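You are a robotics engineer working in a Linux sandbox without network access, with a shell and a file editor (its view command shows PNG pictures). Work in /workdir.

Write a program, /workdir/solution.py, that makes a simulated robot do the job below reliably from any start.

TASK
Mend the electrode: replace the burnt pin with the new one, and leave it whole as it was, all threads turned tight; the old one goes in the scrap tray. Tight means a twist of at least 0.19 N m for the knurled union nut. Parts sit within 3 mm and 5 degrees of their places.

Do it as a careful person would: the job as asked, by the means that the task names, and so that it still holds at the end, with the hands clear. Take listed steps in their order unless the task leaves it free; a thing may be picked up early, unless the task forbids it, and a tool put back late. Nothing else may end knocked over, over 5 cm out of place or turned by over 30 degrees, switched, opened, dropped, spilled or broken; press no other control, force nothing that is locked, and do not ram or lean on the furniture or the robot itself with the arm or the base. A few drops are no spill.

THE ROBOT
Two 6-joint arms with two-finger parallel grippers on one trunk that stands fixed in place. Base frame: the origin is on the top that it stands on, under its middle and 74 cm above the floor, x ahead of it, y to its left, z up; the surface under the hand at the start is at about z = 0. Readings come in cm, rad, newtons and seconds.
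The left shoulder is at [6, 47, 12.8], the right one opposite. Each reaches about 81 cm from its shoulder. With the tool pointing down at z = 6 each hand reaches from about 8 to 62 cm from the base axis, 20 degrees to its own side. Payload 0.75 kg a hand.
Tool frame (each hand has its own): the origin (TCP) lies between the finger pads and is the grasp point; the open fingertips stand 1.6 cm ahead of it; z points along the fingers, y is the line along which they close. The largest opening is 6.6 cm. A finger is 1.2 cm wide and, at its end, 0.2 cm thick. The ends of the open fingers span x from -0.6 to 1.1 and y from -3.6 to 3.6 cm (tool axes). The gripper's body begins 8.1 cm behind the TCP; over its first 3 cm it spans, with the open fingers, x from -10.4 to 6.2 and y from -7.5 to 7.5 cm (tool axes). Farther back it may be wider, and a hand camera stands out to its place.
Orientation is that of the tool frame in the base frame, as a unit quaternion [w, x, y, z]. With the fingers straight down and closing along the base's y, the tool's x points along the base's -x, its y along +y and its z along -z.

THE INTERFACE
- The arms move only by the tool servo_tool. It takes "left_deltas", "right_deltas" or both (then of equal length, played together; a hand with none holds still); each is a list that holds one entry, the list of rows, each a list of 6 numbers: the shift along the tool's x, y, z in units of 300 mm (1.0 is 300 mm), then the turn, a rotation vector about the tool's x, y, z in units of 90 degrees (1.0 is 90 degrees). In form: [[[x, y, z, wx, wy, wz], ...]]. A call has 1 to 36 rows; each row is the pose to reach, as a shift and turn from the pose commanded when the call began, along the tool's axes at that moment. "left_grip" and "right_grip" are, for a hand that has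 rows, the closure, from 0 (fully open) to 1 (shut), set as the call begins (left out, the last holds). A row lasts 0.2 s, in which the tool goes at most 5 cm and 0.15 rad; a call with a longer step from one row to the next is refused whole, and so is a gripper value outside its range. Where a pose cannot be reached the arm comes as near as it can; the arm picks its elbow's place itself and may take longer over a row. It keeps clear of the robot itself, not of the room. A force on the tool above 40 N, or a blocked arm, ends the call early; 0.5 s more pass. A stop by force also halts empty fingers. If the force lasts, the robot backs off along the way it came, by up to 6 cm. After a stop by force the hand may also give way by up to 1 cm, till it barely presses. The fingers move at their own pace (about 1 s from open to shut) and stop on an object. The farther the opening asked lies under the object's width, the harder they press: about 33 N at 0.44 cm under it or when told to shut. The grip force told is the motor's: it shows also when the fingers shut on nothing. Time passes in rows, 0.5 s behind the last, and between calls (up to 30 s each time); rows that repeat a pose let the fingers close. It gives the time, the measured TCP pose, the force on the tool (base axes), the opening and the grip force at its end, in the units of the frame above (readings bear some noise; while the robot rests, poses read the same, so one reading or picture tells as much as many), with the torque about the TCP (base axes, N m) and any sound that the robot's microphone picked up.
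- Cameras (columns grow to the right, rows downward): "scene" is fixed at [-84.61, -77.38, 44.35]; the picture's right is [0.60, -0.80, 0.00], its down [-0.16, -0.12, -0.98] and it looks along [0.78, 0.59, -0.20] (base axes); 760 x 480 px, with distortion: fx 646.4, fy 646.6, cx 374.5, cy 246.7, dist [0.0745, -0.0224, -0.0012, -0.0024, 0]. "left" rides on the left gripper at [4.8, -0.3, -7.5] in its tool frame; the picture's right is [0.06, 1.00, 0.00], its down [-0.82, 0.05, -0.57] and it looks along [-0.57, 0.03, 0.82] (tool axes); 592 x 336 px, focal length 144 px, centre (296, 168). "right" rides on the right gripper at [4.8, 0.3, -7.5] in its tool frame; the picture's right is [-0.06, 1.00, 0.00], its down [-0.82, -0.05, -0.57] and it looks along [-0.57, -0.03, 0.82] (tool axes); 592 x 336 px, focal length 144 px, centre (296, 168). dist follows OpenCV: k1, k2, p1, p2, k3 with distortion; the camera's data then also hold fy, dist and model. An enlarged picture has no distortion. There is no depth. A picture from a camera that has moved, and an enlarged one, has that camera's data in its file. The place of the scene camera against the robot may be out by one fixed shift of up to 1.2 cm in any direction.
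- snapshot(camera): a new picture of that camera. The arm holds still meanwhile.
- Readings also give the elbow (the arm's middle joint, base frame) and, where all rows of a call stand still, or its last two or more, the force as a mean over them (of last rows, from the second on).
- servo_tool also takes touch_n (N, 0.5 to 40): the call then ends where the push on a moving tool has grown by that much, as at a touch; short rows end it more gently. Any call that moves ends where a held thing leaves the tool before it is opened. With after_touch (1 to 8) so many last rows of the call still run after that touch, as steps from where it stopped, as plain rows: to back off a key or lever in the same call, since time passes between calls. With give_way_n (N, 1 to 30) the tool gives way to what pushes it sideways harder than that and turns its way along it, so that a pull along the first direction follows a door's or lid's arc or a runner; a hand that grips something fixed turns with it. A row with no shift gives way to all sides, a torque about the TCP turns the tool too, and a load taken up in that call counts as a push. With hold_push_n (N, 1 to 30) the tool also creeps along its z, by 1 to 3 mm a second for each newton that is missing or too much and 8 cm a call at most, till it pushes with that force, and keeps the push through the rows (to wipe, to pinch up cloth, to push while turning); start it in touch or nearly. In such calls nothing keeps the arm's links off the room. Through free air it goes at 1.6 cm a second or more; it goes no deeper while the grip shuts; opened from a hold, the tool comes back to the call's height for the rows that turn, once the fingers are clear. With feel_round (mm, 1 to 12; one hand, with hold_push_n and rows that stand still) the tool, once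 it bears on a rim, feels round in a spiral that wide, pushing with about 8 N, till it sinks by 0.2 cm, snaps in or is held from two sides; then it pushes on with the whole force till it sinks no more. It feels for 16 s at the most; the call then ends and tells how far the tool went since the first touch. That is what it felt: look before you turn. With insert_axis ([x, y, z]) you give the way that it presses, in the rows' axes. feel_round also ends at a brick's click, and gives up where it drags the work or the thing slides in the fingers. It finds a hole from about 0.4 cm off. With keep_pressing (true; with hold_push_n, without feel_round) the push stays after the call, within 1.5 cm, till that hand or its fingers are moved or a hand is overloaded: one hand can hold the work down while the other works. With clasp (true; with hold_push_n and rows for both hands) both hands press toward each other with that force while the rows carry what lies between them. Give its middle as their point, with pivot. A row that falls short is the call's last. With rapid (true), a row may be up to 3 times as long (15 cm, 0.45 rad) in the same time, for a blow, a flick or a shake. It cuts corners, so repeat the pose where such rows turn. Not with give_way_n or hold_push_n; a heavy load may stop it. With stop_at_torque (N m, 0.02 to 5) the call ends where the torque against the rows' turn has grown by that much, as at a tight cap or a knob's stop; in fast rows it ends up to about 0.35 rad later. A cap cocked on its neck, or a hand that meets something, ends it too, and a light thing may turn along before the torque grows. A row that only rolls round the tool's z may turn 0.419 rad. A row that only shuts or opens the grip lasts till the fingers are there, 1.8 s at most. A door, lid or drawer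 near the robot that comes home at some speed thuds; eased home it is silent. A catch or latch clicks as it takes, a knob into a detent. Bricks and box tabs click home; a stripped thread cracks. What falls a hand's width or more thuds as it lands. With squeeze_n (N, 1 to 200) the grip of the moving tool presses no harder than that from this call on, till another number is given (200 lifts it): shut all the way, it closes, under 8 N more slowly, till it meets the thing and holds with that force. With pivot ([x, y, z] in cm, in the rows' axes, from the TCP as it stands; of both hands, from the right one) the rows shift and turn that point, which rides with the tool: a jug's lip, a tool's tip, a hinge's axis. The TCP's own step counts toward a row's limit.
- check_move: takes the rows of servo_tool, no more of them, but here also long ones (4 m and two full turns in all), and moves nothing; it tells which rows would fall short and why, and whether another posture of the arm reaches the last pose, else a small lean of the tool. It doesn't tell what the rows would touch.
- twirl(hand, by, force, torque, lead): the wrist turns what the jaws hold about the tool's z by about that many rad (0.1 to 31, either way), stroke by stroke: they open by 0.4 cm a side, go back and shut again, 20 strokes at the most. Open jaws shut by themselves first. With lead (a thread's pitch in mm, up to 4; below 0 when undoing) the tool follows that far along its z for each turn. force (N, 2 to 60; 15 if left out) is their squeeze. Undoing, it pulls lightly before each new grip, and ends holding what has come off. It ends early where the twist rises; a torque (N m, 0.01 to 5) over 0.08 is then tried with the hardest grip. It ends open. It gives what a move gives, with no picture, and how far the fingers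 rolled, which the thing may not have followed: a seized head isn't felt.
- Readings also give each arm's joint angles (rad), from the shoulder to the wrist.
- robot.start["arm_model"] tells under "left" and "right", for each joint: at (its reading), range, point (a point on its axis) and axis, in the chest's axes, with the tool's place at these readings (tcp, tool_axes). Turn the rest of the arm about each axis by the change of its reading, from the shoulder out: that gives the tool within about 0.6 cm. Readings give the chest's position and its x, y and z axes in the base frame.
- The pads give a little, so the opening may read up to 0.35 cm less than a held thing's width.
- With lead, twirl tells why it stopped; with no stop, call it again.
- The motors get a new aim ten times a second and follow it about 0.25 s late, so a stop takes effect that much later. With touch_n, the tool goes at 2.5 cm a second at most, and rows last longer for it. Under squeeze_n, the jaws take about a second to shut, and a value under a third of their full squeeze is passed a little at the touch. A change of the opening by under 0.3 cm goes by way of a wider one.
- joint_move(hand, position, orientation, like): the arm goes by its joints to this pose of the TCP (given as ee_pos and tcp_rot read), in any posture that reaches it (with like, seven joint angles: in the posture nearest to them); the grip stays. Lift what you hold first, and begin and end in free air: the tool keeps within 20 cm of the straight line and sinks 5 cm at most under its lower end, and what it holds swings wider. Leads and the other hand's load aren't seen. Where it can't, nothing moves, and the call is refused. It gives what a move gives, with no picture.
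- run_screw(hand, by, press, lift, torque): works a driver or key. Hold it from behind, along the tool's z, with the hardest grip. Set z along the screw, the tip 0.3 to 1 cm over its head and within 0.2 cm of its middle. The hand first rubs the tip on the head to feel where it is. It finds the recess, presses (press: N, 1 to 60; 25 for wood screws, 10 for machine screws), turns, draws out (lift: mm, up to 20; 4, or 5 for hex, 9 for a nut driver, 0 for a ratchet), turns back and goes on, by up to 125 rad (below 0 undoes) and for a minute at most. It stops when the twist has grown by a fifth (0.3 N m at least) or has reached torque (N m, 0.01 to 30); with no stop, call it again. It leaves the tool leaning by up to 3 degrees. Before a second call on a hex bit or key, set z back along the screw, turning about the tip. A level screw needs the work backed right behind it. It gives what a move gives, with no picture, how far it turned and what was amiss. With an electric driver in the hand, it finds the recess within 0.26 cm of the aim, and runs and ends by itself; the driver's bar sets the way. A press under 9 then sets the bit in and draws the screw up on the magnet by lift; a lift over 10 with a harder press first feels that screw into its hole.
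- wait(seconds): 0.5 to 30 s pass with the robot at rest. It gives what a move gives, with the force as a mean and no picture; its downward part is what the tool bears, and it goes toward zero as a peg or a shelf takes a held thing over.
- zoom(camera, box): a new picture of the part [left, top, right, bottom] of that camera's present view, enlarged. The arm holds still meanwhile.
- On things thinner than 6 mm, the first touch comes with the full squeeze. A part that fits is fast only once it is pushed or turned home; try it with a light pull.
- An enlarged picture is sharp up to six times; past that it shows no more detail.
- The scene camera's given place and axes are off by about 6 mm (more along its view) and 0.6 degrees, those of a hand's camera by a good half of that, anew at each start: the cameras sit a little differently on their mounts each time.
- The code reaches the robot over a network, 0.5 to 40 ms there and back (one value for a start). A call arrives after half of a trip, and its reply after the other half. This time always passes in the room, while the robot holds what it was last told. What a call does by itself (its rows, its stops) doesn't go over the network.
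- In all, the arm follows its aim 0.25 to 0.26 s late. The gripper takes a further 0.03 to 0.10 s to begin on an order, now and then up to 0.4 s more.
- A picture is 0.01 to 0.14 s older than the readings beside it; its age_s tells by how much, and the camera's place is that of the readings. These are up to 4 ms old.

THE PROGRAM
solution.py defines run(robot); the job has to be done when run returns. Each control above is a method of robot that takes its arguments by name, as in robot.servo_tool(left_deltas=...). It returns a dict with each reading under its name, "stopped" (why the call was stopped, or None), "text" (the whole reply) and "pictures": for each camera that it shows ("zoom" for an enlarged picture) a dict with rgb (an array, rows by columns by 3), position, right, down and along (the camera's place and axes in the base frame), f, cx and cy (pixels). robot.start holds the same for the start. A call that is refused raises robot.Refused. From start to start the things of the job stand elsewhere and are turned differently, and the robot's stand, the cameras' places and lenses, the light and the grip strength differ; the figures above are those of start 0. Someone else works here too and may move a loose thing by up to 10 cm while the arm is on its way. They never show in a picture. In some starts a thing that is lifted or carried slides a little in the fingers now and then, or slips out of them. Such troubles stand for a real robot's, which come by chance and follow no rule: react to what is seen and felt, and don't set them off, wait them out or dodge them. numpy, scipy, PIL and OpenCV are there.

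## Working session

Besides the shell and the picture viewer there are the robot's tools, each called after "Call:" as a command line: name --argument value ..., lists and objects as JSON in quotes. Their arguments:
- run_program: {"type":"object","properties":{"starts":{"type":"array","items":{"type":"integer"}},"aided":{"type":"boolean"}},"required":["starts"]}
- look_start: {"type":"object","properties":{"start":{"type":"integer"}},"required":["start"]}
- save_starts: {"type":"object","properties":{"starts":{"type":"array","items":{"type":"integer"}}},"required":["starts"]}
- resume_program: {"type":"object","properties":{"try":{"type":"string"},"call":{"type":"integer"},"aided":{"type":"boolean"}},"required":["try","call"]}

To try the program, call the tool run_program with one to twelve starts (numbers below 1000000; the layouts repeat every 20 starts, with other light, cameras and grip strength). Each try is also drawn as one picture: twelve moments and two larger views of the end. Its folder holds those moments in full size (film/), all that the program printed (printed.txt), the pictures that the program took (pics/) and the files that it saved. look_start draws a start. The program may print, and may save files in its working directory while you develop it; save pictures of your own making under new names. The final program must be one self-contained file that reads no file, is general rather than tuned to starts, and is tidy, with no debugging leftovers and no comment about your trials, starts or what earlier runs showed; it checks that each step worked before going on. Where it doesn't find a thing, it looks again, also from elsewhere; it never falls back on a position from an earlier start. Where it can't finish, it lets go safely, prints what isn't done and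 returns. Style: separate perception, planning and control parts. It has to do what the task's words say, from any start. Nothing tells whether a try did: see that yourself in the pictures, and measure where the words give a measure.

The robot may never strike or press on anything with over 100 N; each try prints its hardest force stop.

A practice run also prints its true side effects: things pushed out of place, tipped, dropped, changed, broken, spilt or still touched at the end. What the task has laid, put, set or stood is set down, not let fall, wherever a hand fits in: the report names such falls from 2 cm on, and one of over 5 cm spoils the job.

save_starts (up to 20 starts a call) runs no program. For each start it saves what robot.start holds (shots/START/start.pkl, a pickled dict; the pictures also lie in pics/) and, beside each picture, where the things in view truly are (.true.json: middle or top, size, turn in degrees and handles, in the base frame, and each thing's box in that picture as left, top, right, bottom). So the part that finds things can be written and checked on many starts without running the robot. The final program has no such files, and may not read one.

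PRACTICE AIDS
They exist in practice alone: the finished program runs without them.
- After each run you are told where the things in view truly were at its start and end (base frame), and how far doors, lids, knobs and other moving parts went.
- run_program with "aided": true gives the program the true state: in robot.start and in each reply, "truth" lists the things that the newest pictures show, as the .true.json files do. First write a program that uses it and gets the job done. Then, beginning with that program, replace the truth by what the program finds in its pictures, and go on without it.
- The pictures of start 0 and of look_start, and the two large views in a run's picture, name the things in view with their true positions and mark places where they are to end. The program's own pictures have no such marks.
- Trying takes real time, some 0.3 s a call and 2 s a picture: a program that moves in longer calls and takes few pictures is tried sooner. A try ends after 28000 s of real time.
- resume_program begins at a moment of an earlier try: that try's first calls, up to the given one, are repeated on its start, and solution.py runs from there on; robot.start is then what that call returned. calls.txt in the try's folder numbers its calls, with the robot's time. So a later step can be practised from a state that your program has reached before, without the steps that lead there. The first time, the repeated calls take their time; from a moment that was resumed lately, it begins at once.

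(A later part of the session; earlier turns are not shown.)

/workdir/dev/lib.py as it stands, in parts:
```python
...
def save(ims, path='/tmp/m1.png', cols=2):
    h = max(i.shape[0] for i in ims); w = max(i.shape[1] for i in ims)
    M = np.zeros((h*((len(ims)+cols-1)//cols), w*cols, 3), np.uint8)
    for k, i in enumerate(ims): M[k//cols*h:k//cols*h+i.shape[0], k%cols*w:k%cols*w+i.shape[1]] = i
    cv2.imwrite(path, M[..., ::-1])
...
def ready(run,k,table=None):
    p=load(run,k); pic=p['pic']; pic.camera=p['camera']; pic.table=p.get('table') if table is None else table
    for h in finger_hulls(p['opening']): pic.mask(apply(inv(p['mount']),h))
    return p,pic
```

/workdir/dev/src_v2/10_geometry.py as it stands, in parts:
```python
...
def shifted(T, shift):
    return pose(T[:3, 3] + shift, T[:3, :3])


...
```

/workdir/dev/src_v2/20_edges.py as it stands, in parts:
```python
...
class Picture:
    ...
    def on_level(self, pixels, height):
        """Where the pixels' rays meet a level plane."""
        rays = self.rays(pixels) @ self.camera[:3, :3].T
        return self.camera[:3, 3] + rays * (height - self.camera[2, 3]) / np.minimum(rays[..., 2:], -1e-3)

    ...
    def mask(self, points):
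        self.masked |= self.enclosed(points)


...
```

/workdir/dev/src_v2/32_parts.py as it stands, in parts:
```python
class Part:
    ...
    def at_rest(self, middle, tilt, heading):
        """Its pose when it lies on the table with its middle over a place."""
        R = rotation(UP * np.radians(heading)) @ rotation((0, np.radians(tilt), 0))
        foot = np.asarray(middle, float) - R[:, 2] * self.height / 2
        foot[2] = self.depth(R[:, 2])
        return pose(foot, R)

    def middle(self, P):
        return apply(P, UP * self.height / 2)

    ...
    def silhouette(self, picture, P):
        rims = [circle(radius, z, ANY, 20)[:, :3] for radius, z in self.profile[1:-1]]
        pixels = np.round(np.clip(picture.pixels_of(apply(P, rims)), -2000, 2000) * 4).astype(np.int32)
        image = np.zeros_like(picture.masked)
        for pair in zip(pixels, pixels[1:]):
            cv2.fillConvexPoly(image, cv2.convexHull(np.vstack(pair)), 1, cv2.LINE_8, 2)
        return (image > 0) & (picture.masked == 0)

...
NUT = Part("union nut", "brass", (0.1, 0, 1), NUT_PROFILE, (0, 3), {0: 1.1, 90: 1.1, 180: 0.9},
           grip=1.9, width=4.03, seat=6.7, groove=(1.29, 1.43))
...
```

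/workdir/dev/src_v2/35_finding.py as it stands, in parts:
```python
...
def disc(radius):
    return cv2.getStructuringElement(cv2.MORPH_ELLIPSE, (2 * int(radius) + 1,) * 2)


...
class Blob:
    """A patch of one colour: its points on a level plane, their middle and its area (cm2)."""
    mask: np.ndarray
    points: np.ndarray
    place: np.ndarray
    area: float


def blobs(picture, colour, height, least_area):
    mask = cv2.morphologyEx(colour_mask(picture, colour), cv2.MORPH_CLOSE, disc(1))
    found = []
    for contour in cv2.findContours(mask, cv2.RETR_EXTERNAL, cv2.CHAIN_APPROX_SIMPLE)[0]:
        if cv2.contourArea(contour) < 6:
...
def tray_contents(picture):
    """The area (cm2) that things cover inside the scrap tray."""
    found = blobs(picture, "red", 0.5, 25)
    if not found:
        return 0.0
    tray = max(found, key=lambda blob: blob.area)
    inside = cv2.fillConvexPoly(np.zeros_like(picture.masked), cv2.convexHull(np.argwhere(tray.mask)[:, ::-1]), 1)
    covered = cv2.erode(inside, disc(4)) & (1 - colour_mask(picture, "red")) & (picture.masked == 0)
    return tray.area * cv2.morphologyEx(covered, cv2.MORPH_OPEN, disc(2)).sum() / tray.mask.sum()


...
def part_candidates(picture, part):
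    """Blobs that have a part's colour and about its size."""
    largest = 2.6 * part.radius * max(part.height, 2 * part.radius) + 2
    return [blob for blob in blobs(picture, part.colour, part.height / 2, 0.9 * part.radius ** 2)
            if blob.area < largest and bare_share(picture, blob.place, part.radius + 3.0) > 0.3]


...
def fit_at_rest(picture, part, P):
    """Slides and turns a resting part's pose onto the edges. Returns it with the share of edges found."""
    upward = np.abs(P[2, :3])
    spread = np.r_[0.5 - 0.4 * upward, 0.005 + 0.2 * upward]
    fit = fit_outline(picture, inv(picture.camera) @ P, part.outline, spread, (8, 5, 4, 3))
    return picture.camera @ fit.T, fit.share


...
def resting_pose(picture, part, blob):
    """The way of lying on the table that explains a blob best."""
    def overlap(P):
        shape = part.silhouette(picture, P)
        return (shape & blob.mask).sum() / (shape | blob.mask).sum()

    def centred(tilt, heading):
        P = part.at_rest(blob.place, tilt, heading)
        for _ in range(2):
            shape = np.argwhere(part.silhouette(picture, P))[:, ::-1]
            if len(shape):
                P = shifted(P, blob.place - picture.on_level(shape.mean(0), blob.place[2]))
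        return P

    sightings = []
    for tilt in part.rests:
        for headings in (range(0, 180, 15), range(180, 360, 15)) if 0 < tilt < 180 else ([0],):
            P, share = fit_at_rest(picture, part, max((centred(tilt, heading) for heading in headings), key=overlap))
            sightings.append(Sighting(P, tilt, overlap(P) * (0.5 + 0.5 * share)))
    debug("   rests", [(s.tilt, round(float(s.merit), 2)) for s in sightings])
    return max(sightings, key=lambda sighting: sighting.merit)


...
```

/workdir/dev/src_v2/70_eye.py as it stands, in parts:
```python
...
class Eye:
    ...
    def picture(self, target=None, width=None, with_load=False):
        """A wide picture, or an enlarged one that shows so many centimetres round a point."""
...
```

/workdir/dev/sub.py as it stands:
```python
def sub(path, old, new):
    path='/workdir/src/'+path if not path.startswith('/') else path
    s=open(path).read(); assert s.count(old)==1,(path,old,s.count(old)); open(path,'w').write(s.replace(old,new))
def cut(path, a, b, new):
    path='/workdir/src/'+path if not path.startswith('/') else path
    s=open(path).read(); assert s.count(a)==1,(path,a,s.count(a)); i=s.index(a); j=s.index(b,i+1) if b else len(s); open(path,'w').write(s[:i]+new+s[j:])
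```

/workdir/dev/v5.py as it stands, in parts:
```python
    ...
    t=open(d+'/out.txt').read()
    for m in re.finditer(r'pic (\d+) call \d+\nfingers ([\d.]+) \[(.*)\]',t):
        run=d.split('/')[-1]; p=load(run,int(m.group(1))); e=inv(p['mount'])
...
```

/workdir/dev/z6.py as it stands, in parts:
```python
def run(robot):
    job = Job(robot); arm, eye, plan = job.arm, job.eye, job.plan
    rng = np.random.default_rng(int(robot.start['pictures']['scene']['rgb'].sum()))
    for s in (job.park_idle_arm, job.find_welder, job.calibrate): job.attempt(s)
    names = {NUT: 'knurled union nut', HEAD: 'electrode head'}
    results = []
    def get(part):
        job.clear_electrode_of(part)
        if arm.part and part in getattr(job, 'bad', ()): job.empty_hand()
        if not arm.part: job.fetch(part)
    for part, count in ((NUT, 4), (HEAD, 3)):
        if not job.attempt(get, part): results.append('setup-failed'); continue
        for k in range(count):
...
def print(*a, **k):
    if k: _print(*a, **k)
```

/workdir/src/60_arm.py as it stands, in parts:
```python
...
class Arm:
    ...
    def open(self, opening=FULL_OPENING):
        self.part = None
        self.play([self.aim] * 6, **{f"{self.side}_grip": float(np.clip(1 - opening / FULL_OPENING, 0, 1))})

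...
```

View /tmp/a.png

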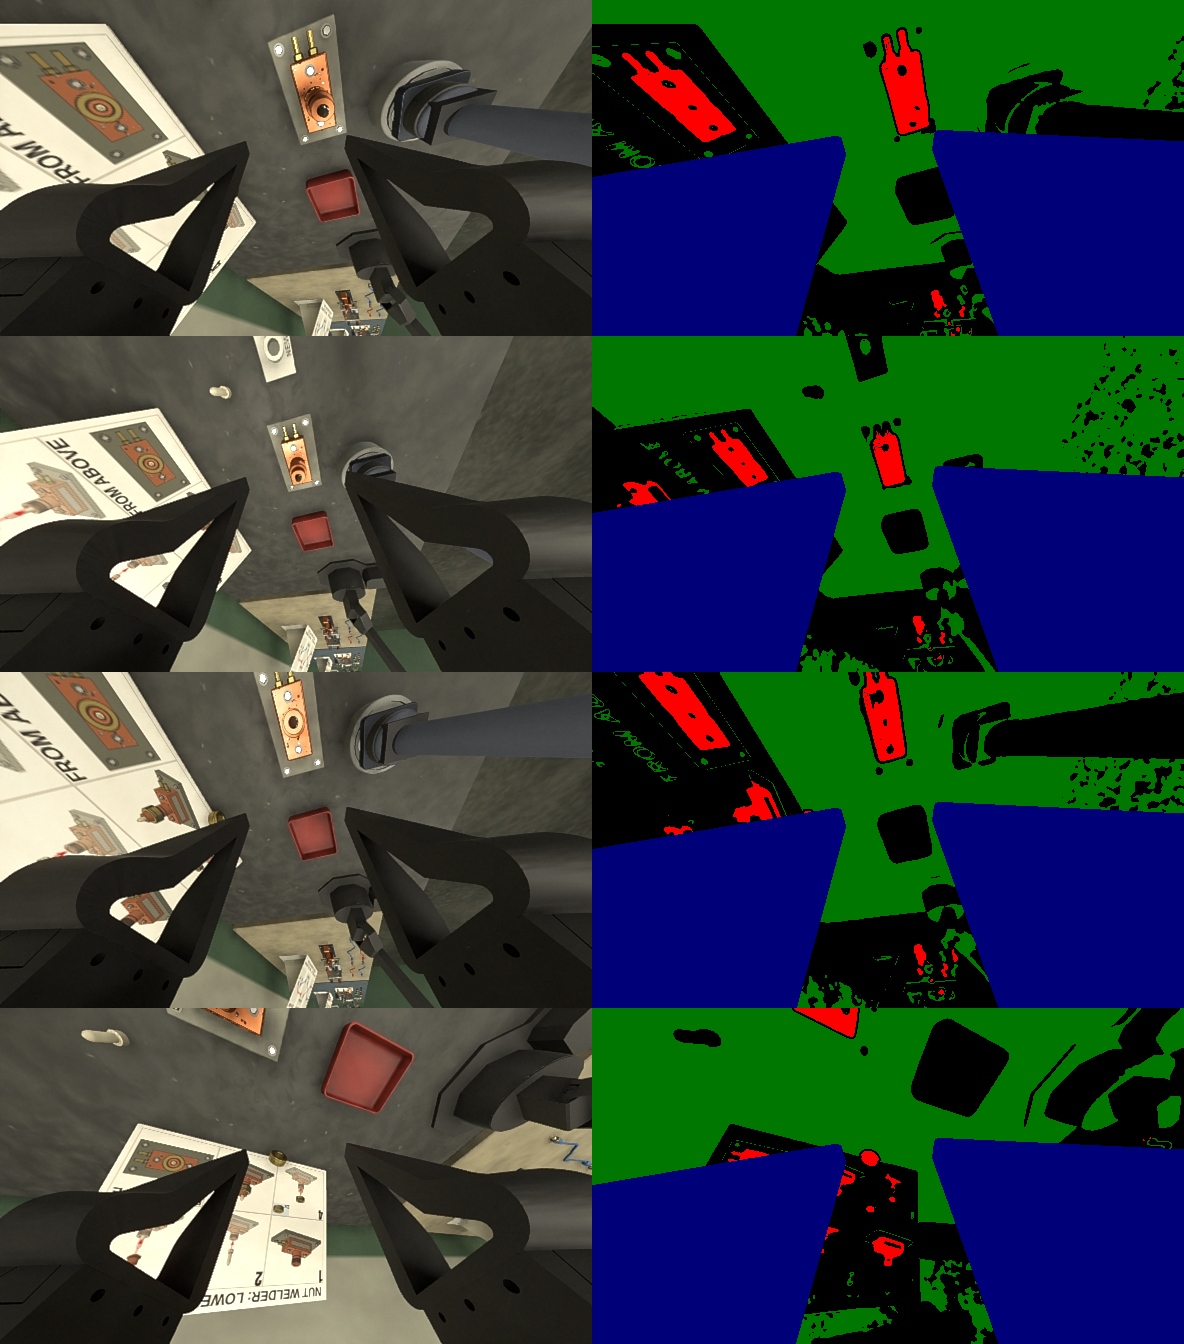

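View /tmp/b.png

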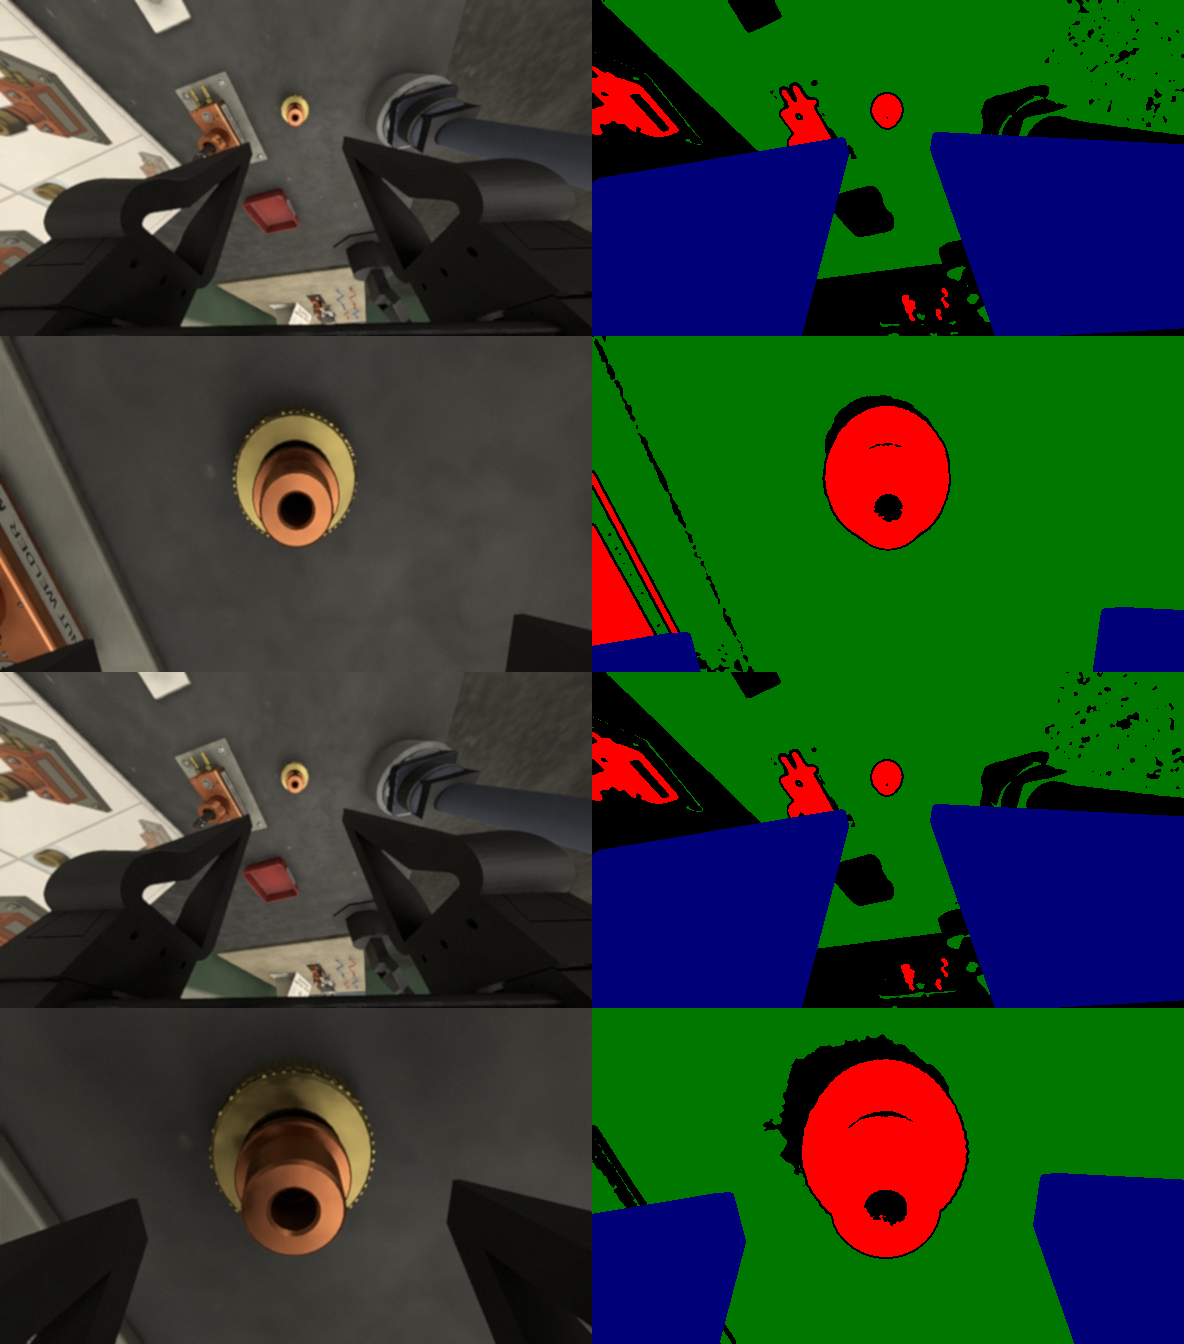

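```bash
cd /workdir && awk '/CHECKPOINT 115/,/RESULT/' runs/064_start352/out.txt | grep  "TROUBLE\|grasp\|RESULT\|^sight\|shut\|servo" | cut -c1-190 | head -30; echo; awk '/CHECKPOINT 240/,/RESULT/' runs/064_start356/out.txt | grep  "TROUBLE\|grasp\|RESULT\|^sight\|shut\|servo" | cut -c1-190 | head -30
```

```text
TROUBLE let go 268.4
sight union nut (array([-17.37,  -2.91,  -0.01]), 0, np.float64(0.51))
sight union nut (array([-17.38,  -2.89,  -0.  ]), 0, np.float64(0.49))
sight union nut (array([-17.35,  -2.89,  -0.01]), 0, np.float64(0.5))
sight union nut (array([-17.4 ,  -2.91,  -0.01]), 0, np.float64(0.49))
sight union nut (array([-17.41,  -2.91,  -0.01]), 0, np.float64(0.49))
TROUBLE the union nut was not found 356.6
shut 2.3
sight union nut (array([-17.41,  -2.89,  -0.  ]), 0, np.float64(0.5))
sight union nut (array([-17.38,  -2.91,  -0.01]), 0, np.float64(0.48))
sight union nut (array([-17.38,  -2.88,  -0.01]), 0, np.float64(0.49))
sight union nut (array([-17.36,  -2.91,  -0.01]), 0, np.float64(0.49))
sight union nut (array([-17.39,  -2.91,  -0.01]), 0, np.float64(0.49))
TROUBLE the union nut was not found 471.6
shut 2.3
sight union nut (array([-17.4 ,  -2.92,  -0.01]), 0, np.float64(0.5))
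sight union nut (array([-17.38,  -2.9 ,  -0.01]), 0, np.float64(0.5))
sight union nut (array([-17.35,  -2.93,  -0.01]), 0, np.float64(0.49))
sight union nut (array([-17.38,  -2.9 ,  -0.02]), 0, np.float64(0.5))
sight union nut (array([-17.4 ,  -2.91,  -0.01]), 0, np.float64(0.49))
TROUBLE the union nut was not found 579.9
shut 2.3
sight union nut (array([-17.4 ,  -2.91,  -0.01]), 0, np.float64(0.49))
sight union nut (array([-17.4 ,  -2.89,  -0.01]), 0, np.float64(0.5))
sight union nut (array([-17.35,  -2.92,  -0.01]), 0, np.float64(0.49))
sight union nut (array([-17.37,  -2.9 ,  -0.01]), 0, np.float64(0.51))
sight union nut (array([-17.4 ,  -2.92,  -0.01]), 0, np.float64(0.48))
TROUBLE the union nut was not found 694.7
shut 2.3
sight union nut (array([-17.39,  -2.91,  -0.02]), 0, np.float64(0.5))

TROUBLE let go 466.3
sight electrode head (array([ -9.15, -11.92,   2.71]), 180, np.float64(0.65))
grasp [ -9.35 -11.31   2.81] turn 29.5 lean -18.0 open 6.6
shut 4.01
TROUBLE no place on the table stays free 563.7
TROUBLE no place on the table stays free 605.8
TROUBLE no place on the table stays free 647.9
TROUBLE no place on the table stays free 690.1
TROUBLE no place on the table stays free 731.0
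TROUBLE no place on the table stays free 767.2
TROUBLE no place on the table stays free 809.3
TROUBLE no place on the table stays free 853.6
TROUBLE no place on the table stays free 896.6
RESULT electrode head False from [ -9.   -12.    12.68] call 240 took 430
```

View /workdir/runs/064_start356/film.png

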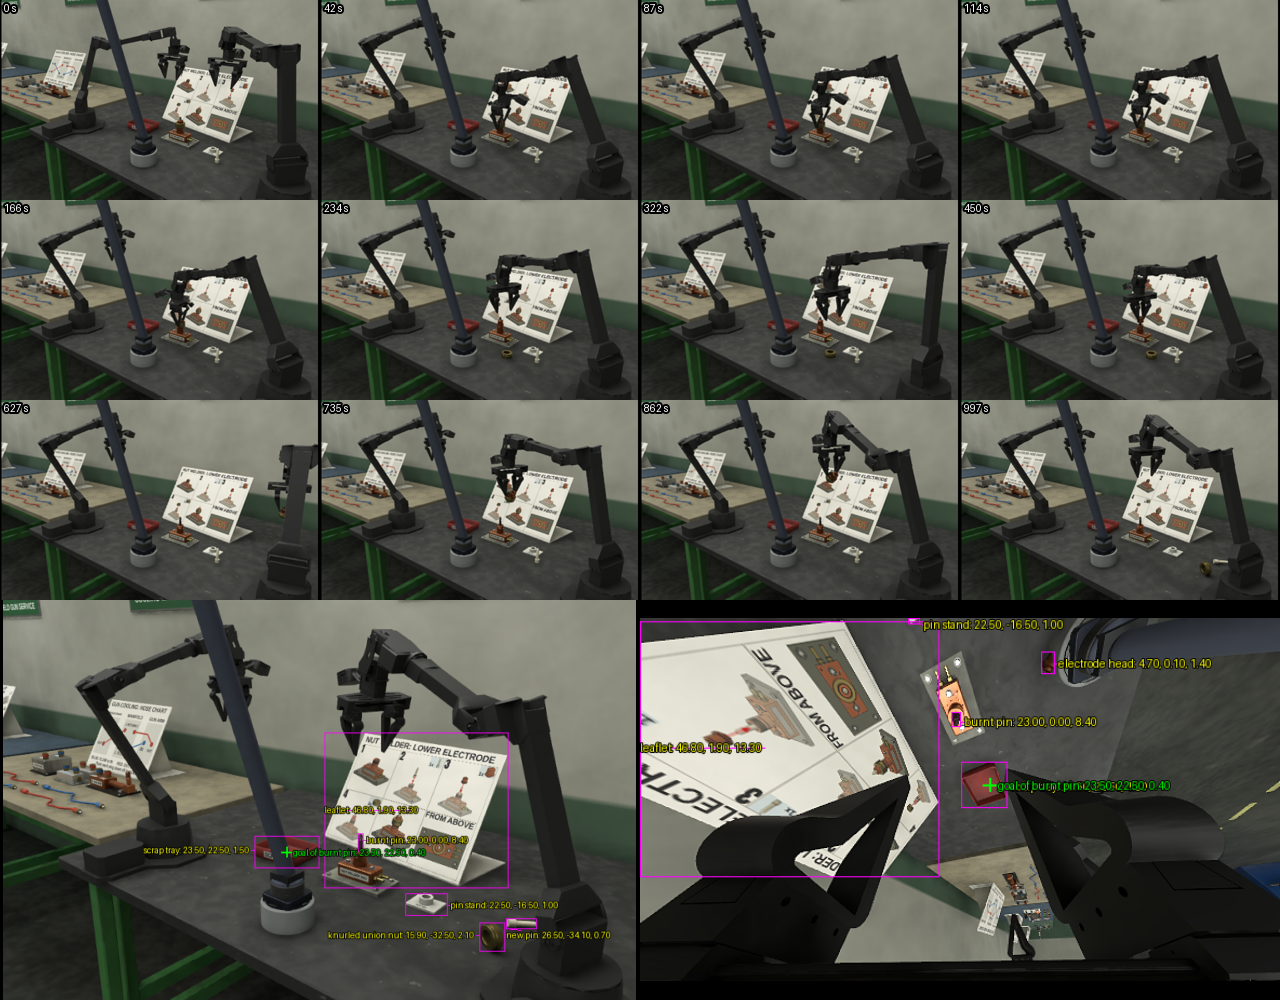

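```bash
cd /workdir && awk '/CHECKPOINT 115/,/RESULT/' runs/064_start352/out.txt | grep -B2 "^sight" | head -6 | cut -c1-160; k=$(awk '/CHECKPOINT 115/,/RESULT/' runs/064_start352/out.txt | grep -B2 "^sight" | head -1 | awk '{print $2}'); python3 - <<E
exec(open('/workdir/dev/lib.py').read())
ims=[]
p,pic=ready('064_start352',$k)
b=part_candidates(pic,NUT)[0]
s=resting_pose(pic,NUT,b)
P,share=fit_at_rest(pic,NUT,s.pose)
sh=NUT.silhouette(pic,s.pose)
print(share,(sh&b.mask).sum()/(sh|b.mask).sum(), (sh&b.mask).sum()/b.mask.sum())
save([pic.rgb,np.dstack([b.mask*255,sh*120,pic.masked*120]).astype(np.uint8)])
E
```

```text
  pic 23 call 127
   rests [(0, 0.51), (90, 0.28), (90, 0.28), (180, 0.35)]
sight union nut (array([-17.37,  -2.91,  -0.01]), 0, np.float64(0.51))
--
  pic 25 call 134
   rests [(0, 0.49), (90, 0.28), (90, 0.27), (180, 0.39)]
0.7987421383647799 0.5661064208814189 0.9870357866306549
```

View /tmp/m1.png

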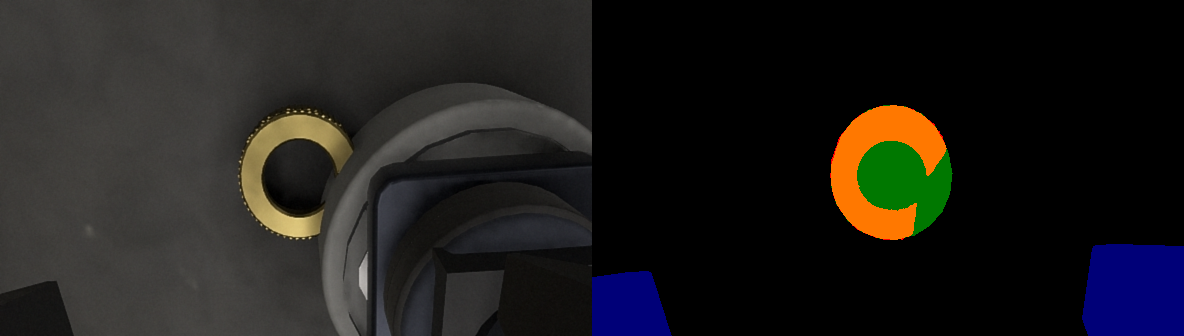

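```bash
cd /workdir && cat src/32_parts.py | sed -n 1,100p; grep -n "def enclosed" -A8 src/20_edges.py
```

```text
class Part:
    """A turned part. Its frame has the origin in the middle of its foot, and z along its axis.

    The profile runs from the inside of the foot outward and up. The faces are the profile's lines whose
    rims stand out against their darker neighbours, and a groove is a dark ring between two heights.
    Rests tells the tilts at which the part can lie, each with the point of the axis to take it by.
    Upright, it is held with the tool's origin at grip above the foot, and the fingers then read the
    width, or near it. Seat is the height of its foot in the welder.
    """

    CELL = 0.02

    def __init__(self, name, colour, contrast, profile, faces, rests, grip, width, seat, groove=()):
        self.name, self.colour, self.contrast, self.faces, self.groove = name, colour, contrast, faces, groove
        self.rests, self.grip, self.width, self.seat = rests, grip, width, seat
        self.widths = (0.95 * width - 0.15, 1.05 * width + 0.15)
        self.profile = np.array(profile, float)
        self.radius, self.height = self.profile.max(0)
        section = np.zeros((int(self.height / self.CELL) + 9, int(self.radius / self.CELL) + 9), np.uint8)
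        cv2.fillPoly(section, [np.round(self.profile / self.CELL + (0, 4)).astype(np.int32)], 1)
        self.section = cv2.erode(section, np.ones((5, 5), np.uint8))

    def at_rest(self, middle, tilt, heading):
        """Its pose when it lies on the table with its middle over a place."""
        R = rotation(UP * np.radians(heading)) @ rotation((0, np.radians(tilt), 0))
        foot = np.asarray(middle, float) - R[:, 2] * self.height / 2
        foot[2] = self.depth(R[:, 2])
        return pose(foot, R)

    def middle(self, P):
        return apply(P, UP * self.height / 2)

    def depth(self, axis):
        """How far the part reaches below the middle of its foot when its axis has that direction."""
        return (self.profile @ (norm(axis[:2]), -axis[2])).max()

    def diameter(self, height):
        return 2 * self.CELL * (np.flatnonzero(self.section[int(height / self.CELL) + 4]).max() + 2)

    def hull(self):
        return np.vstack([circle(self.radius + 0.1, z, ANY, 12)[:, :3] for z in (-0.6, self.height)])

    def silhouette(self, picture, P):
        rims = [circle(radius, z, ANY, 20)[:, :3] for radius, z in self.profile[1:-1]]
        pixels = np.round(np.clip(picture.pixels_of(apply(P, rims)), -2000, 2000) * 4).astype(np.int32)
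        image = np.zeros_like(picture.masked)
        for pair in zip(pixels, pixels[1:]):
            cv2.fillConvexPoly(image, cv2.convexHull(np.vstack(pair)), 1, cv2.LINE_8, 2)
        return (image > 0) & (picture.masked == 0)

    def hides(self, points, eye):
        way = (eye - points) / norm(eye - points, axis=1)[:, None]
        march = points[:, None] + np.arange(0.1, 6.0, 0.1)[None, :, None] * way[:, None]
        rows = np.clip(np.round(march[..., 2] / self.CELL).astype(int) + 4, 0, len(self.section) - 1)
        columns = np.minimum((norm(march[..., :2], axis=2) / self.CELL).astype(int), self.section.shape[1] - 1)
        return self.section[rows, columns].any(1)

    def outline(self, eye):
        lines = np.roll(self.profile, -1, 0) - self.profile
        normals = np.c_[lines[:, 1], -lines[:, 0]] / norm(lines, axis=1)[:, None]
        rows = []
        for k, (radius, z) in enumerate(self.profile):
            if radius > 0 and lines[k - 1] @ normals[k] > 0:
                rim = circle(radius, z, self.contrast, int(16 + 16 * radius))
                before, after = (rim[:, 6:9] * n[0] + UP * n[1] for n in (normals[k - 1], normals[k]))
                facing = [((eye - rim[:, :3]) * n).sum(1) > 0 for n in (before, after)]
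                rim[:, 6:9] = before + after
                rows.append(rim[facing[0] != facing[1]])
                if k in self.faces or k - 1 in self.faces:
                    rim[:, 6:] = np.c_[before if k in self.faces else after, np.tile(BRIGHT, (len(rim), 1))]
                    rows.append(rim[facing[0] & facing[1]])
            if normals[k, 0] > 0.5 and lines[k, 1] > 0.25:
                cosine = (radius - normals[k, 1] * (eye[2] - z) / normals[k, 0]) / (norm(eye[:2]) + 1e-9)
                for side in (-1, 1) if abs(cosine) < 1 else ():
                    out = direction(heading_of(eye) + side * np.degrees(np.arccos(cosine)))
                    ends = [out * r + UP * height for r, height in (self.profile[k], self.profile[k] + lines[k])]
                    rows.append(segment(*ends, out, self.contrast, int(2 + 5 * lines[k, 1])))
        for z, side in zip(self.groove, (-1, 1)):
            rim = circle(self.radius, z, DARK, 60)
            way = eye - rim[:, :3]
            rim, square_on = np.c_[rim[:, :6], np.tile(np.r_[side * UP, DARK], (60, 1))], (rim[:, 6:9] * way).sum(1)
            rows.append(rim[square_on > 0.6 * norm(way, axis=1)])
        rows = np.vstack(rows)
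        return rows[~self.hides(rows[:, :3], eye)]


NUT_PROFILE = [(1.55, 0), (2.01, 0), (2.1, 0.1), (2.1, 1.92), (1.29, 1.95), (1.29, 1.3), (1.55, 1.3)]
HEAD_PROFILE = [(0.55, 0), (0.72, 0), (0.8, 0.08), (0.8, 0.5), (1.5, 0.5), (1.5, 0.93), (1.2, 1), (1.2, 2.62),
                (1.13, 2.7), (0.58, 2.7)]
PIN_PROFILE = [(0, 0), (0.76, 0), (0.82, 0.06), (0.82, 1.45), (0.5, 1.6), (0.5, 4.85), (0.4, 5.3), (0.17, 5.75),
               (0, 5.75)]

NUT = Part("union nut", "brass", (0.1, 0, 1), NUT_PROFILE, (0, 3), {0: 1.1, 90: 1.1, 180: 0.9},
           grip=1.9, width=4.03, seat=6.7, groove=(1.29, 1.43))
HEAD = Part("electrode head", "copper", (0.1, 0.7, 0.5), HEAD_PROFILE, (8,), {0: 2.0, 36: 2.0, 100: 2.2, 180: 0.75},
            grip=3.0, width=2.22, seat=7.0)
NEW_PIN = Part("new pin", "cream", (0.7, 0, 1.5), PIN_PROFILE, (7,), {0: 3.4, 95: 2.8}, grip=4.4, width=0.87, seat=5.5)
BURNT_PIN = Part("burnt pin", "brown", ANY, PIN_PROFILE, (), {0: 3.4, 95: 2.8}, grip=4.6, width=0.87, seat=5.5)
54:    def enclosed(self, points):
55-        """The pixels that points, given in the camera's frame, enclose."""
56-        hull = cv2.convexHull(np.round(self.project(points)).astype(np.int32))
57-        return cv2.polylines(cv2.fillConvexPoly(np.zeros_like(self.masked), hull, 1), [hull], True, 1, 6)
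58-
59-    def mask(self, points):
60-        self.masked |= self.enclosed(points)
61-
62-
```

```bash
cd /workdir && cat > dev/w1.py <<'E'
exec(open('/workdir/dev/lib.py').read())
import re,os
from dataclasses import replace
n=diff=0
for d in sorted(glob.glob('/workdir/runs/06[134]_*')+glob.glob('/workdir/runs/035_*')):
    if not os.path.exists(d+'/out.txt'): continue
    k=None; seen=0
    for l in open(d+'/out.txt'):
        m=re.match(r'  pic (\d+)',l)
        if m:k=int(m[1])
        if l.startswith('sight union nut') and 'None' not in l:
            seen+=1
            if seen>12: break
            p,pic=ready(os.path.basename(d),k)
            for b in part_candidates(pic,NUT):
                h=cv2.fillConvexPoly(np.zeros_like(pic.masked),cv2.convexHull(np.argwhere(b.mask)[:,::-1]),1)>0
                h&=pic.masked==0
                px=np.argwhere(h)[:,::-1]
                b2=replace(b,mask=h,place=pic.on_level(px.mean(0),b.place[2]))
                s,s2=resting_pose(pic,NUT,b),resting_pose(pic,NUT,b2)
                t=[x for x in p['truth'] or [] if x['name']=='knurled union nut' and 'tilt' in x]
                n+=1
                if s.tilt!=s2.tilt or abs(s.merit-s2.merit)>0.05:
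                    print(os.path.basename(d),k,s.tilt,round(s.merit,2),'->',s2.tilt,round(s2.merit,2),'true',t and t[0]['tilt'], b.place[:2].round(0),flush=True)
print(n)
E
timeout 560 python3 dev/w1.py 2>&1 | tail -50
```

```text
064_start351 84 0 0.91 -> 0 0.86 true 0 [  9. -16.]
064_start352 23 0 0.51 -> 0 0.8 true 0 [-17.  -3.]
064_start352 25 0 0.49 -> 0 0.8 true 0 [-17.  -3.]
064_start352 27 0 0.5 -> 0 0.75 true 0 [-17.  -3.]
064_start352 29 0 0.49 -> 0 0.8 true 0 [-17.  -3.]
064_start352 34 0 0.49 -> 0 0.75 true 0 [-17.  -3.]
064_start352 39 0 0.5 -> 0 0.8 true 0 [-17.  -3.]
064_start352 41 0 0.48 -> 0 0.78 true 0 [-17.  -3.]
064_start352 43 0 0.49 -> 0 0.79 true 0 [-17.  -3.]
064_start352 45 0 0.49 -> 0 0.79 true 0 [-17.  -3.]
064_start352 50 0 0.49 -> 0 0.79 true 0 [-17.  -3.]
064_start352 55 0 0.5 -> 0 0.8 true 0 [-17.  -3.]
064_start354 36 180 0.61 -> 0 0.61 true 141 [ 23. -10.]
064_start354 54 180 0.61 -> 0 0.61 true 141 [ 23. -10.]
114
```

```bash
cd /workdir && cat dev/z5.py; python3 - <<'E'
exec(open('dev/sub.py').read())
sub('src/35_finding.py','''    place: np.ndarray
    area: float

''','''    place: np.ndarray
    area: float

    def hull(self):
        corners = cv2.convexHull(np.argwhere(self.mask)[:, ::-1])
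        return cv2.fillConvexPoly(np.zeros(self.mask.shape, np.uint8), corners, 1) > 0

''')
sub('src/35_finding.py','''    inside = cv2.fillConvexPoly(np.zeros_like(picture.masked), cv2.convexHull(np.argwhere(tray.mask)[:, ::-1]), 1)
    covered = cv2.erode(inside, disc(4)) &''','''    covered = cv2.erode(np.uint8(tray.hull()), disc(4)) &''')
sub('src/35_finding.py','''    """The way of lying on the table that explains a blob best."""
    def overlap(P):
        shape = part.silhouette(picture, P)
        return (shape & blob.mask).sum() / (shape | blob.mask).sum()
''','''    """The way of lying on the table that explains a blob best."""
    mask = blob.hull() & (picture.masked == 0) if part is NUT else blob.mask  # its ring may be partly hidden

    def overlap(P):
        shape = part.silhouette(picture, P)
        return (shape & mask).sum() / (shape | mask).sum()
''')
E
grep -n "covered = " src/35_finding.py; ls runs/064_start352/ck*
```

```text
import glob as _glob, os
def resumed(robot):
    start = os.getcwd().split('_start')[1]
    fs = [f for s in ('035', '055') for f in _glob.glob('/workdir/runs/%s_start%s/ck*.pkl' % (s, start))]
    f = min(fs, key=lambda f: abs(restore(robot, f[14:-4]).link.readings['time'] - robot.start['time']))
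    job = restore(robot, f[14:-4]); job.link.readings.update(robot.start)
    return job, open(f.rsplit('/', 1)[0] + '/out.txt').read().split('CHECKPOINT %d ' % _n[0])[1].split('\n')[0]
def run(robot):
    job, tag = resumed(robot)
    arm = job.arm; job.plan.on_electrode = job.on_electrode
    names = {NUT: 'knurled union nut', HEAD: 'electrode head', BURNT_PIN: 'burnt pin', NEW_PIN: 'new pin'}
    part = ([p for p in names if p.name in tag] or [NUT])[0]
    def stand(part):
        job.clear_electrode_of(part); job.empty_hand(); job.fetch(part); job.set_down(); job.search(part)
    t0 = job.link.readings['time']
    ok = job.attempt(job.scrap_burnt_pin) if part is BURNT_PIN else job.attempt(stand, part)
    b = truth(job.link, names[part])
    debug('RESULT', part.name, ok, round(job.link.readings['time'] - t0), b and (b['centre'], b['tilt'])); print('RESULT', part.name, ok, round(job.link.readings['time'] - t0), b and b['tilt'])
138:    covered = cv2.erode(inside, disc(4)) & (1 - colour_mask(picture, "red")) & (picture.masked == 0)
runs/064_start352/ck115.pkl
runs/064_start352/ck689.pkl
runs/064_start352/ck714.pkl
runs/064_start352/ck88.pklTraceback (most recent call last):
  File "<stdin>", line 2, in <module>
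  File "<string>", line 3, in sub
FileNotFoundError: [Errno 2] No such file or directory: '/workdir/src/src/35_finding.py'
```

```bash
cd /workdir && python3 - <<'E'
exec(open('dev/sub.py').read())
sub('35_finding.py','''    place: np.ndarray
    area: float

''','''    place: np.ndarray
    area: float

    def hull(self):
        corners = cv2.convexHull(np.argwhere(self.mask)[:, ::-1])
        return cv2.fillConvexPoly(np.zeros(self.mask.shape, np.uint8), corners, 1)

''')
sub('35_finding.py','''    inside = cv2.fillConvexPoly(np.zeros_like(picture.masked), cv2.convexHull(np.argwhere(tray.mask)[:, ::-1]), 1)
    covered = cv2.erode(inside, disc(4)) &''','''    covered = cv2.erode(tray.hull(), disc(4)) &''')
sub('35_finding.py','''    def overlap(P):
        shape = part.silhouette(picture, P)
        return (shape & blob.mask).sum() / (shape | blob.mask).sum()

    def centred(tilt, heading):
        P = part.at_rest(blob.place, tilt, heading)
        for _ in range(2):
            shape = np.argwhere(part.silhouette(picture, P))[:, ::-1]
            if len(shape):
                P = shifted(P, blob.place - picture.on_level(shape.mean(0), blob.place[2]))
        return P

    sightings = []
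''','''    def middle(shape):
        return picture.on_level(np.argwhere(shape)[:, ::-1].mean(0), blob.place[2])

    def overlap(P):
        shape = part.silhouette(picture, P)
        return (shape & seen).sum() / (shape | seen).sum()

    def centred(tilt, heading):
        P = part.at_rest(place, tilt, heading)
        for _ in range(2):
            shape = part.silhouette(picture, P)
            if shape.any():
                P = shifted(P, place - middle(shape))
        return P

    seen = blob.hull() > picture.masked if part is NUT else blob.mask  # the nut's ring may be partly hidden
    place, sightings = middle(seen), []
''')
s=open('dev/z5.py').read().replace("('035', '055')","('035', '055', '064')")
open('dev/z5.py','w').write(s)
E
grep -n "masked" src/20_edges.py; dev/build.sh dev/z5.py
```

```text
23:        self.masked = np.zeros((self.height, self.width), np.uint8)
51:        inside[inside] = self.masked[y[inside], x[inside]] == 0
57:        return cv2.polylines(cv2.fillConvexPoly(np.zeros_like(self.masked), hull, 1), [hull], True, 1, 6)
60:        self.masked |= self.enclosed(points)
133:    slopes = [np.pad(cv2.Sobel(tones, -1, dx, 1 - dx) * (picture.masked == 0)[..., None],
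```

Call:
resume_program --try "064_start352" --call 115 --aided true

```text
start 352: the program ran to its end; ended at 379 s after 87 calls; force stops 0; side effects: none; picture: runs/065_start352/film.png
truly, at the start (base frame, cm): new pin middle [8.0, -26.1, 2.9], turned 164.0 degrees; electrode head middle [23.0, 0.0, 8.4], turned -90.0 degrees; knurled union nut middle [23.0, 0.0, 7.7], turned -90.0 degrees; burnt pin middle [23.0, 0.0, 8.4], turned -90.0 degrees; scrap tray top [23.5, 22.5, 0.4], turned -87.0 degrees; leaflet middle [47.7, -12.4, 13.3], turned -82.0 degrees; pin stand middle [22.5, -16.5, 1.0], turned -90.0 degrees; scrap tray middle [23.5, 22.5, 1.5], turned -87.0 degrees
truly, at the end (base frame, cm): new pin middle [8.0, -26.1, 2.9], turned 164.0 degrees; electrode head middle [23.0, 0.0, 8.4], turned -56.0 degrees; knurled union nut middle [13.8, -12.1, 1.0], turned 152.0 degrees; burnt pin middle [23.0, 0.0, 8.4], turned -90.0 degrees; scrap tray top [23.5, 22.5, 0.4], turned -87.0 degrees; pin stand middle [22.5, -16.5, 1.0], turned -90.0 degrees; leaflet middle [47.7, -12.4, 13.3], turned -82.0 degrees; scrap tray middle [23.5, 22.5, 1.5], turned -87.0 degrees
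RESULT union nut True 111 0
```

```bash
cd /workdir; grep -h "is tight" runs/0{29,32,34,52,53,55,61}_*/printed.txt | awk '{print $(NF-2)}' | sort -n | tr '\n' ' '; echo; grep -l "Traceback" runs/0[3-6]*/printed.txt | wc -l; grep -l "Traceback" runs/0[3-6]*/printed.txt | cut -c6-8 | sort | uniq -c; grep -h "^Trouble" runs/0{52,53,55,61}_*/printed.txt | sort | uniq -c | sort -rn
```

```text
0.45 0.45 0.45 0.46 0.46 0.46 0.46 0.46 0.46 0.46 0.46 0.47 0.47 0.47 0.48 0.49 0.51 0.52 0.53 0.54 0.54 0.54 0.55 0.55 0.55 0.55 0.55 0.55 0.56 0.56 0.56 0.57 0.57 0.57 0.57 0.58 0.58 0.59 0.60 0.60 0.60 0.60 0.60 0.60 0.61 0.61 0.61 0.61 0.62 0.62 0.62 0.63 0.64 0.64 0.64 0.65 0.66 0.66 0.66 0.67 0.67 0.69 0.70 0.74 0.75 0.76 0.82 0.83 0.85 
12
     12 062
     16 Trouble: the right arm fell short of its goal.
      7 Trouble: the union nut slipped out of the fingers.
      6 Trouble: the union nut is no longer where it was.
      4 Trouble: the electrode head is no longer where it was.
      1 Trouble: the right arm met something and stopped.
      1 Trouble: the place on the table is no longer free.
      1 Trouble: the electrode head slipped out of the fingers.
      1 Trouble: a place is out of the arm's reach.
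```

```bash
cd /workdir && cat src/10_geometry.py src/40_calibration.py
```

```text
# --------------------------------------------------------------------------------------------------
# Geometry
# --------------------------------------------------------------------------------------------------

inv = np.linalg.inv
norm = np.linalg.norm
UP = np.array([0.0, 0.0, 1.0])
AXIS = np.zeros(3)  # the origin of the bench frame: the table under the electrode


def unit(v):
    return np.asarray(v, float) / (norm(v) + 1e-12)


def rotation(rotvec):
    return cv2.Rodrigues(np.asarray(rotvec, float))[0]


def rotvec_of(R):
    return Rotation.from_matrix(R).as_rotvec()


def pose(position=(0, 0, 0), R=np.eye(3)):
    T = np.eye(4)
    T[:3, :3], T[:3, 3] = R, position
    return T


def twist(x):
    """The pose for a shift x[:3] and a rotation vector x[3:]."""
    return pose(x[:3], rotation(x[3:6]))


def untwist(T):
    return np.r_[T[:3, 3], rotvec_of(T[:3, :3])]


def apply(T, points):
    return np.asarray(points, float) @ T[:3, :3].T + T[:3, 3]


def shifted(T, shift):
    return pose(T[:3, 3] + shift, T[:3, :3])


def difference(A, B):
    """Shift and rotation vector, in the outer frame, that lead from A to B."""
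    return np.r_[B[:3, 3] - A[:3, 3], rotvec_of(B[:3, :3] @ A[:3, :3].T)]


def between(A, B, share):
    d = difference(A, B) * share
    return pose(A[:3, 3] + d[:3], rotation(d[3:]) @ A[:3, :3])


def turn_onto(a, b):
    """The smallest rotation that takes direction a to direction b."""
    axis = np.cross(unit(a), unit(b))
    if norm(axis) < 1e-9 and np.dot(a, b) < 0:
        return rotation(np.pi * unit(np.cross(a, (0.6, 0.8, 0.1))))
    return rotation(unit(axis) * np.arctan2(norm(axis), unit(a) @ unit(b)))


def angle_between(a, b):
    return np.degrees(np.arccos(np.clip(unit(a) @ unit(b), -1, 1)))


def heading_of(v):
    return np.degrees(np.arctan2(v[1], v[0]))


def direction(heading):
    return np.array([np.cos(np.radians(heading)), np.sin(np.radians(heading)), 0.0])


def wrap(degrees):
    return (degrees + 180.0) % 360.0 - 180.0


def hand_down(position, heading, lean=0.0):
    """Tool pose with the fingers down, the camera facing the heading and the tips leant that way."""
    R = rotation(UP * np.radians(heading)) @ rotation((0, -np.radians(lean), 0)) @ np.diag([-1.0, 1, -1])
    return pose(position, R)


class Kinematics:
    """The arm as its maker describes it: six joints, in the base frame."""

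    JOINTS = [0, 1, 3, 4, 5, 6]

    def __init__(self, model, chest):
        self.at = np.array(model["at"])[self.JOINTS]
        self.limits = np.array(model["range"])[self.JOINTS]
        self.points = apply(chest, np.array(model["point"])[self.JOINTS])
        self.axes = np.array([chest[:3, :3] @ unit(model["axis"][j]) for j in self.JOINTS])
        u, _, v = np.linalg.svd(np.array(model["tool_axes"]).T)
        self.tool = chest @ pose(model["tcp"], u @ v)
        self.shoulder, elbow, wrist = self.points[[1, 2, 4]]
        self.reach = norm(elbow - self.shoulder) + norm(wrist - elbow)
        self.hand_length = norm(self.tool[:3, 3] - wrist)

    def chain(self, q):
        """Tool pose, and each joint's point and axis."""
        T, points, axes = np.eye(4), [], []
        for point, axis, angle in zip(self.points, self.axes, q - self.at):
            points.append(apply(T, point))
            axes.append(T[:3, :3] @ axis)
            R = rotation(axis * angle)
            T = T @ pose(point - R @ point, R)
        return T @ self.tool, np.array(points), np.array(axes)

    def forward(self, q):
        return self.chain(q)[0]

    def allows(self, q, margin=0.06):
        return q is not None and bool(np.all((q > self.limits[:, 0] + margin) & (q < self.limits[:, 1] - margin)))

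    def step(self, q, change, damping):
        """The change of the angles q that shifts and turns the tool by a little."""
        T, points, axes = self.chain(q)
        weight = np.array([1, 1, 1, 20, 20, 20.0])
        J = np.c_[np.cross(axes, T[:3, 3] - points), axes] * weight
        return np.linalg.solve(J @ J.T + damping * np.eye(6), J @ (change * weight))

    def placed(self, q, position, back=0.0):
        """The angles q, the first three changed so that a point behind the tool's origin gets to a position."""
        q = np.array(q, float)
        for _ in range(25):
            T, points, axes = self.chain(q)
            point = T[:3, 3] - back * T[:3, 2]
            if norm(position - point) < 1e-4:
                return q
            step = np.linalg.solve(np.cross(axes[:3], point - points[:3]).T, position - point)
            q[:3] += step * min(1.0, 0.4 / np.abs(step).max())
        return None

    def inverse(self, T):
        """The joint angles that reach T with the elbow up and the forearm rolled least, or None."""
        wrist = apply(T, (0, 0, -self.hand_length))
        seed = np.r_[np.radians(heading_of(wrist - self.shoulder)), self.at[1:3], 0, 0, 0]
        q = self.placed(seed, wrist, self.hand_length) if norm(wrist - self.shoulder) < self.reach else None
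        if q is None:
            return None
        straight, _, axes = self.chain(q)
        basis = np.array([axes[3], axes[4], np.cross(axes[3], axes[4])])
        M = basis @ T[:3, :3] @ straight[:3, :3].T @ basis.T
        sense = -np.sign(M[2, 0]) or 1.0
        q[3:] = (np.arctan2(sense * M[1, 0], -sense * M[2, 0]), sense * np.arccos(np.clip(M[0, 0], -1, 1)),
                 np.arctan2(sense * M[0, 1], sense * M[0, 2]) * np.sign(axes[3] @ axes[5]))
        for _ in range(4):
            q += self.step(q, difference(self.forward(q), T), damping=0.1)
        return q


# --------------------------------------------------------------------------------------------------
# Perception: where a hand truly is
# --------------------------------------------------------------------------------------------------

class Calibration:
    """Maps an arm's readings to the bench frame: the base frame, moved to the table under the electrode.

    The unknowns are the six joints' offsets, the camera's seat on its mount, and the welder's place
    and turn. Every sight of the welder or of the hand's own fingers refines them.
    """

    SPREAD = np.r_[0.012, 0.012, 0.012, 0.05, 0.05, 0.06, [0.3] * 3, [0.004] * 3, 3.0, 3.0, 0.4, 0.15]
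    JITTER = np.r_[[0.025] * 3, [0.001] * 3]

    def __init__(self, kinematics, mount):
        self.kinematics = kinematics
        self.mounts = [mount]
        self.guess = np.zeros(16)
        self.state = np.zeros(16)
        self.sights = []

    def start_from(self, place, heading):
        self.guess[12:] = (place[0], place[1], 0.0, np.radians(heading))
        self.sights = [sight for sight in self.sights if sight[0] is None]
        self.state = self.guess.copy()
        self.solve()

    def bench(self, state=None):
        """The bench frame in the base frame."""
        return pose((self.state if state is None else state)[12:15])

    def trunk(self):
        """The place of the robot's trunk in the bench frame."""
        return inv(self.bench())[:3, 3]

    def welder(self, state=None):
        """The welder's pose in the bench frame."""
        return pose(R=rotation(UP * (self.state if state is None else state)[15]))

    def correction(self, q, state=None):
        """Takes a pose that is read at the joint angles q to the true pose in the bench frame."""
        state = self.state if state is None else state
        return inv(self.bench(state)) @ self.kinematics.forward(q + state[:6]) @ inv(self.kinematics.forward(q))

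    def mount(self, state=None):
        """The camera in the tool's frame."""
        state = self.state if state is None else state
        first = self.mounts[0]
        mean = np.mean([untwist(inv(first) @ mount) for mount in self.mounts], axis=0)
        return first @ twist(mean) @ twist(state[6:12])

    def camera(self, q, reported, state=None):
        state = self.state if state is None else state
        return self.correction(q, state) @ reported @ twist(state[6:12])

    def joints_for(self, T):
        """The joint readings at which the tool truly has the pose T, or None."""
        q = self.kinematics.inverse(self.bench() @ T)
        return None if q is None else q - self.state[:6]

    def add_sight(self, fit, q=None, reported=None):
        """Takes in a fit of the welder, or (with no joint angles) a fit of the fingers."""
        lever = np.eye(6)
        lever[:3, 3:] = np.cross(np.eye(3), inv(fit.T)[:3, 3] * 0.5).T
        jitter = lever @ np.diag(self.JITTER ** 2) @ lever.T
        information = fit.information @ inv(np.eye(6) + jitter @ fit.information)
        values, vectors = np.linalg.eigh((information + information.T) / 2)
        self.sights.append((q, reported, inv(fit.T), (vectors * np.sqrt(np.maximum(values, 0))).T))
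        self.solve()

    def misses(self, state):
        tool, welder = inv(self.mount(state)), self.welder(state)
        return [root @ untwist(measured @ (tool if q is None else inv(self.camera(q, reported, state)) @ welder))
                for q, reported, measured, root in self.sights]

    def solve(self):
        for _ in range(3 if self.sights else 0):
            misses = np.array(self.misses(self.state))
            weight = np.repeat(1 / (1 + (misses ** 2).sum(1) / 60), 6)
            J = np.array([np.ravel(self.misses(self.state + step)) - misses.ravel()
                          for step in np.eye(16) * 1e-5]).T / 1e-5
            prior = self.SPREAD ** -2
            self.state -= np.linalg.solve(J.T @ (J * weight[:, None]) + np.diag(prior),
                                          J.T @ (weight * misses.ravel()) + prior * (self.state - self.guess))
```

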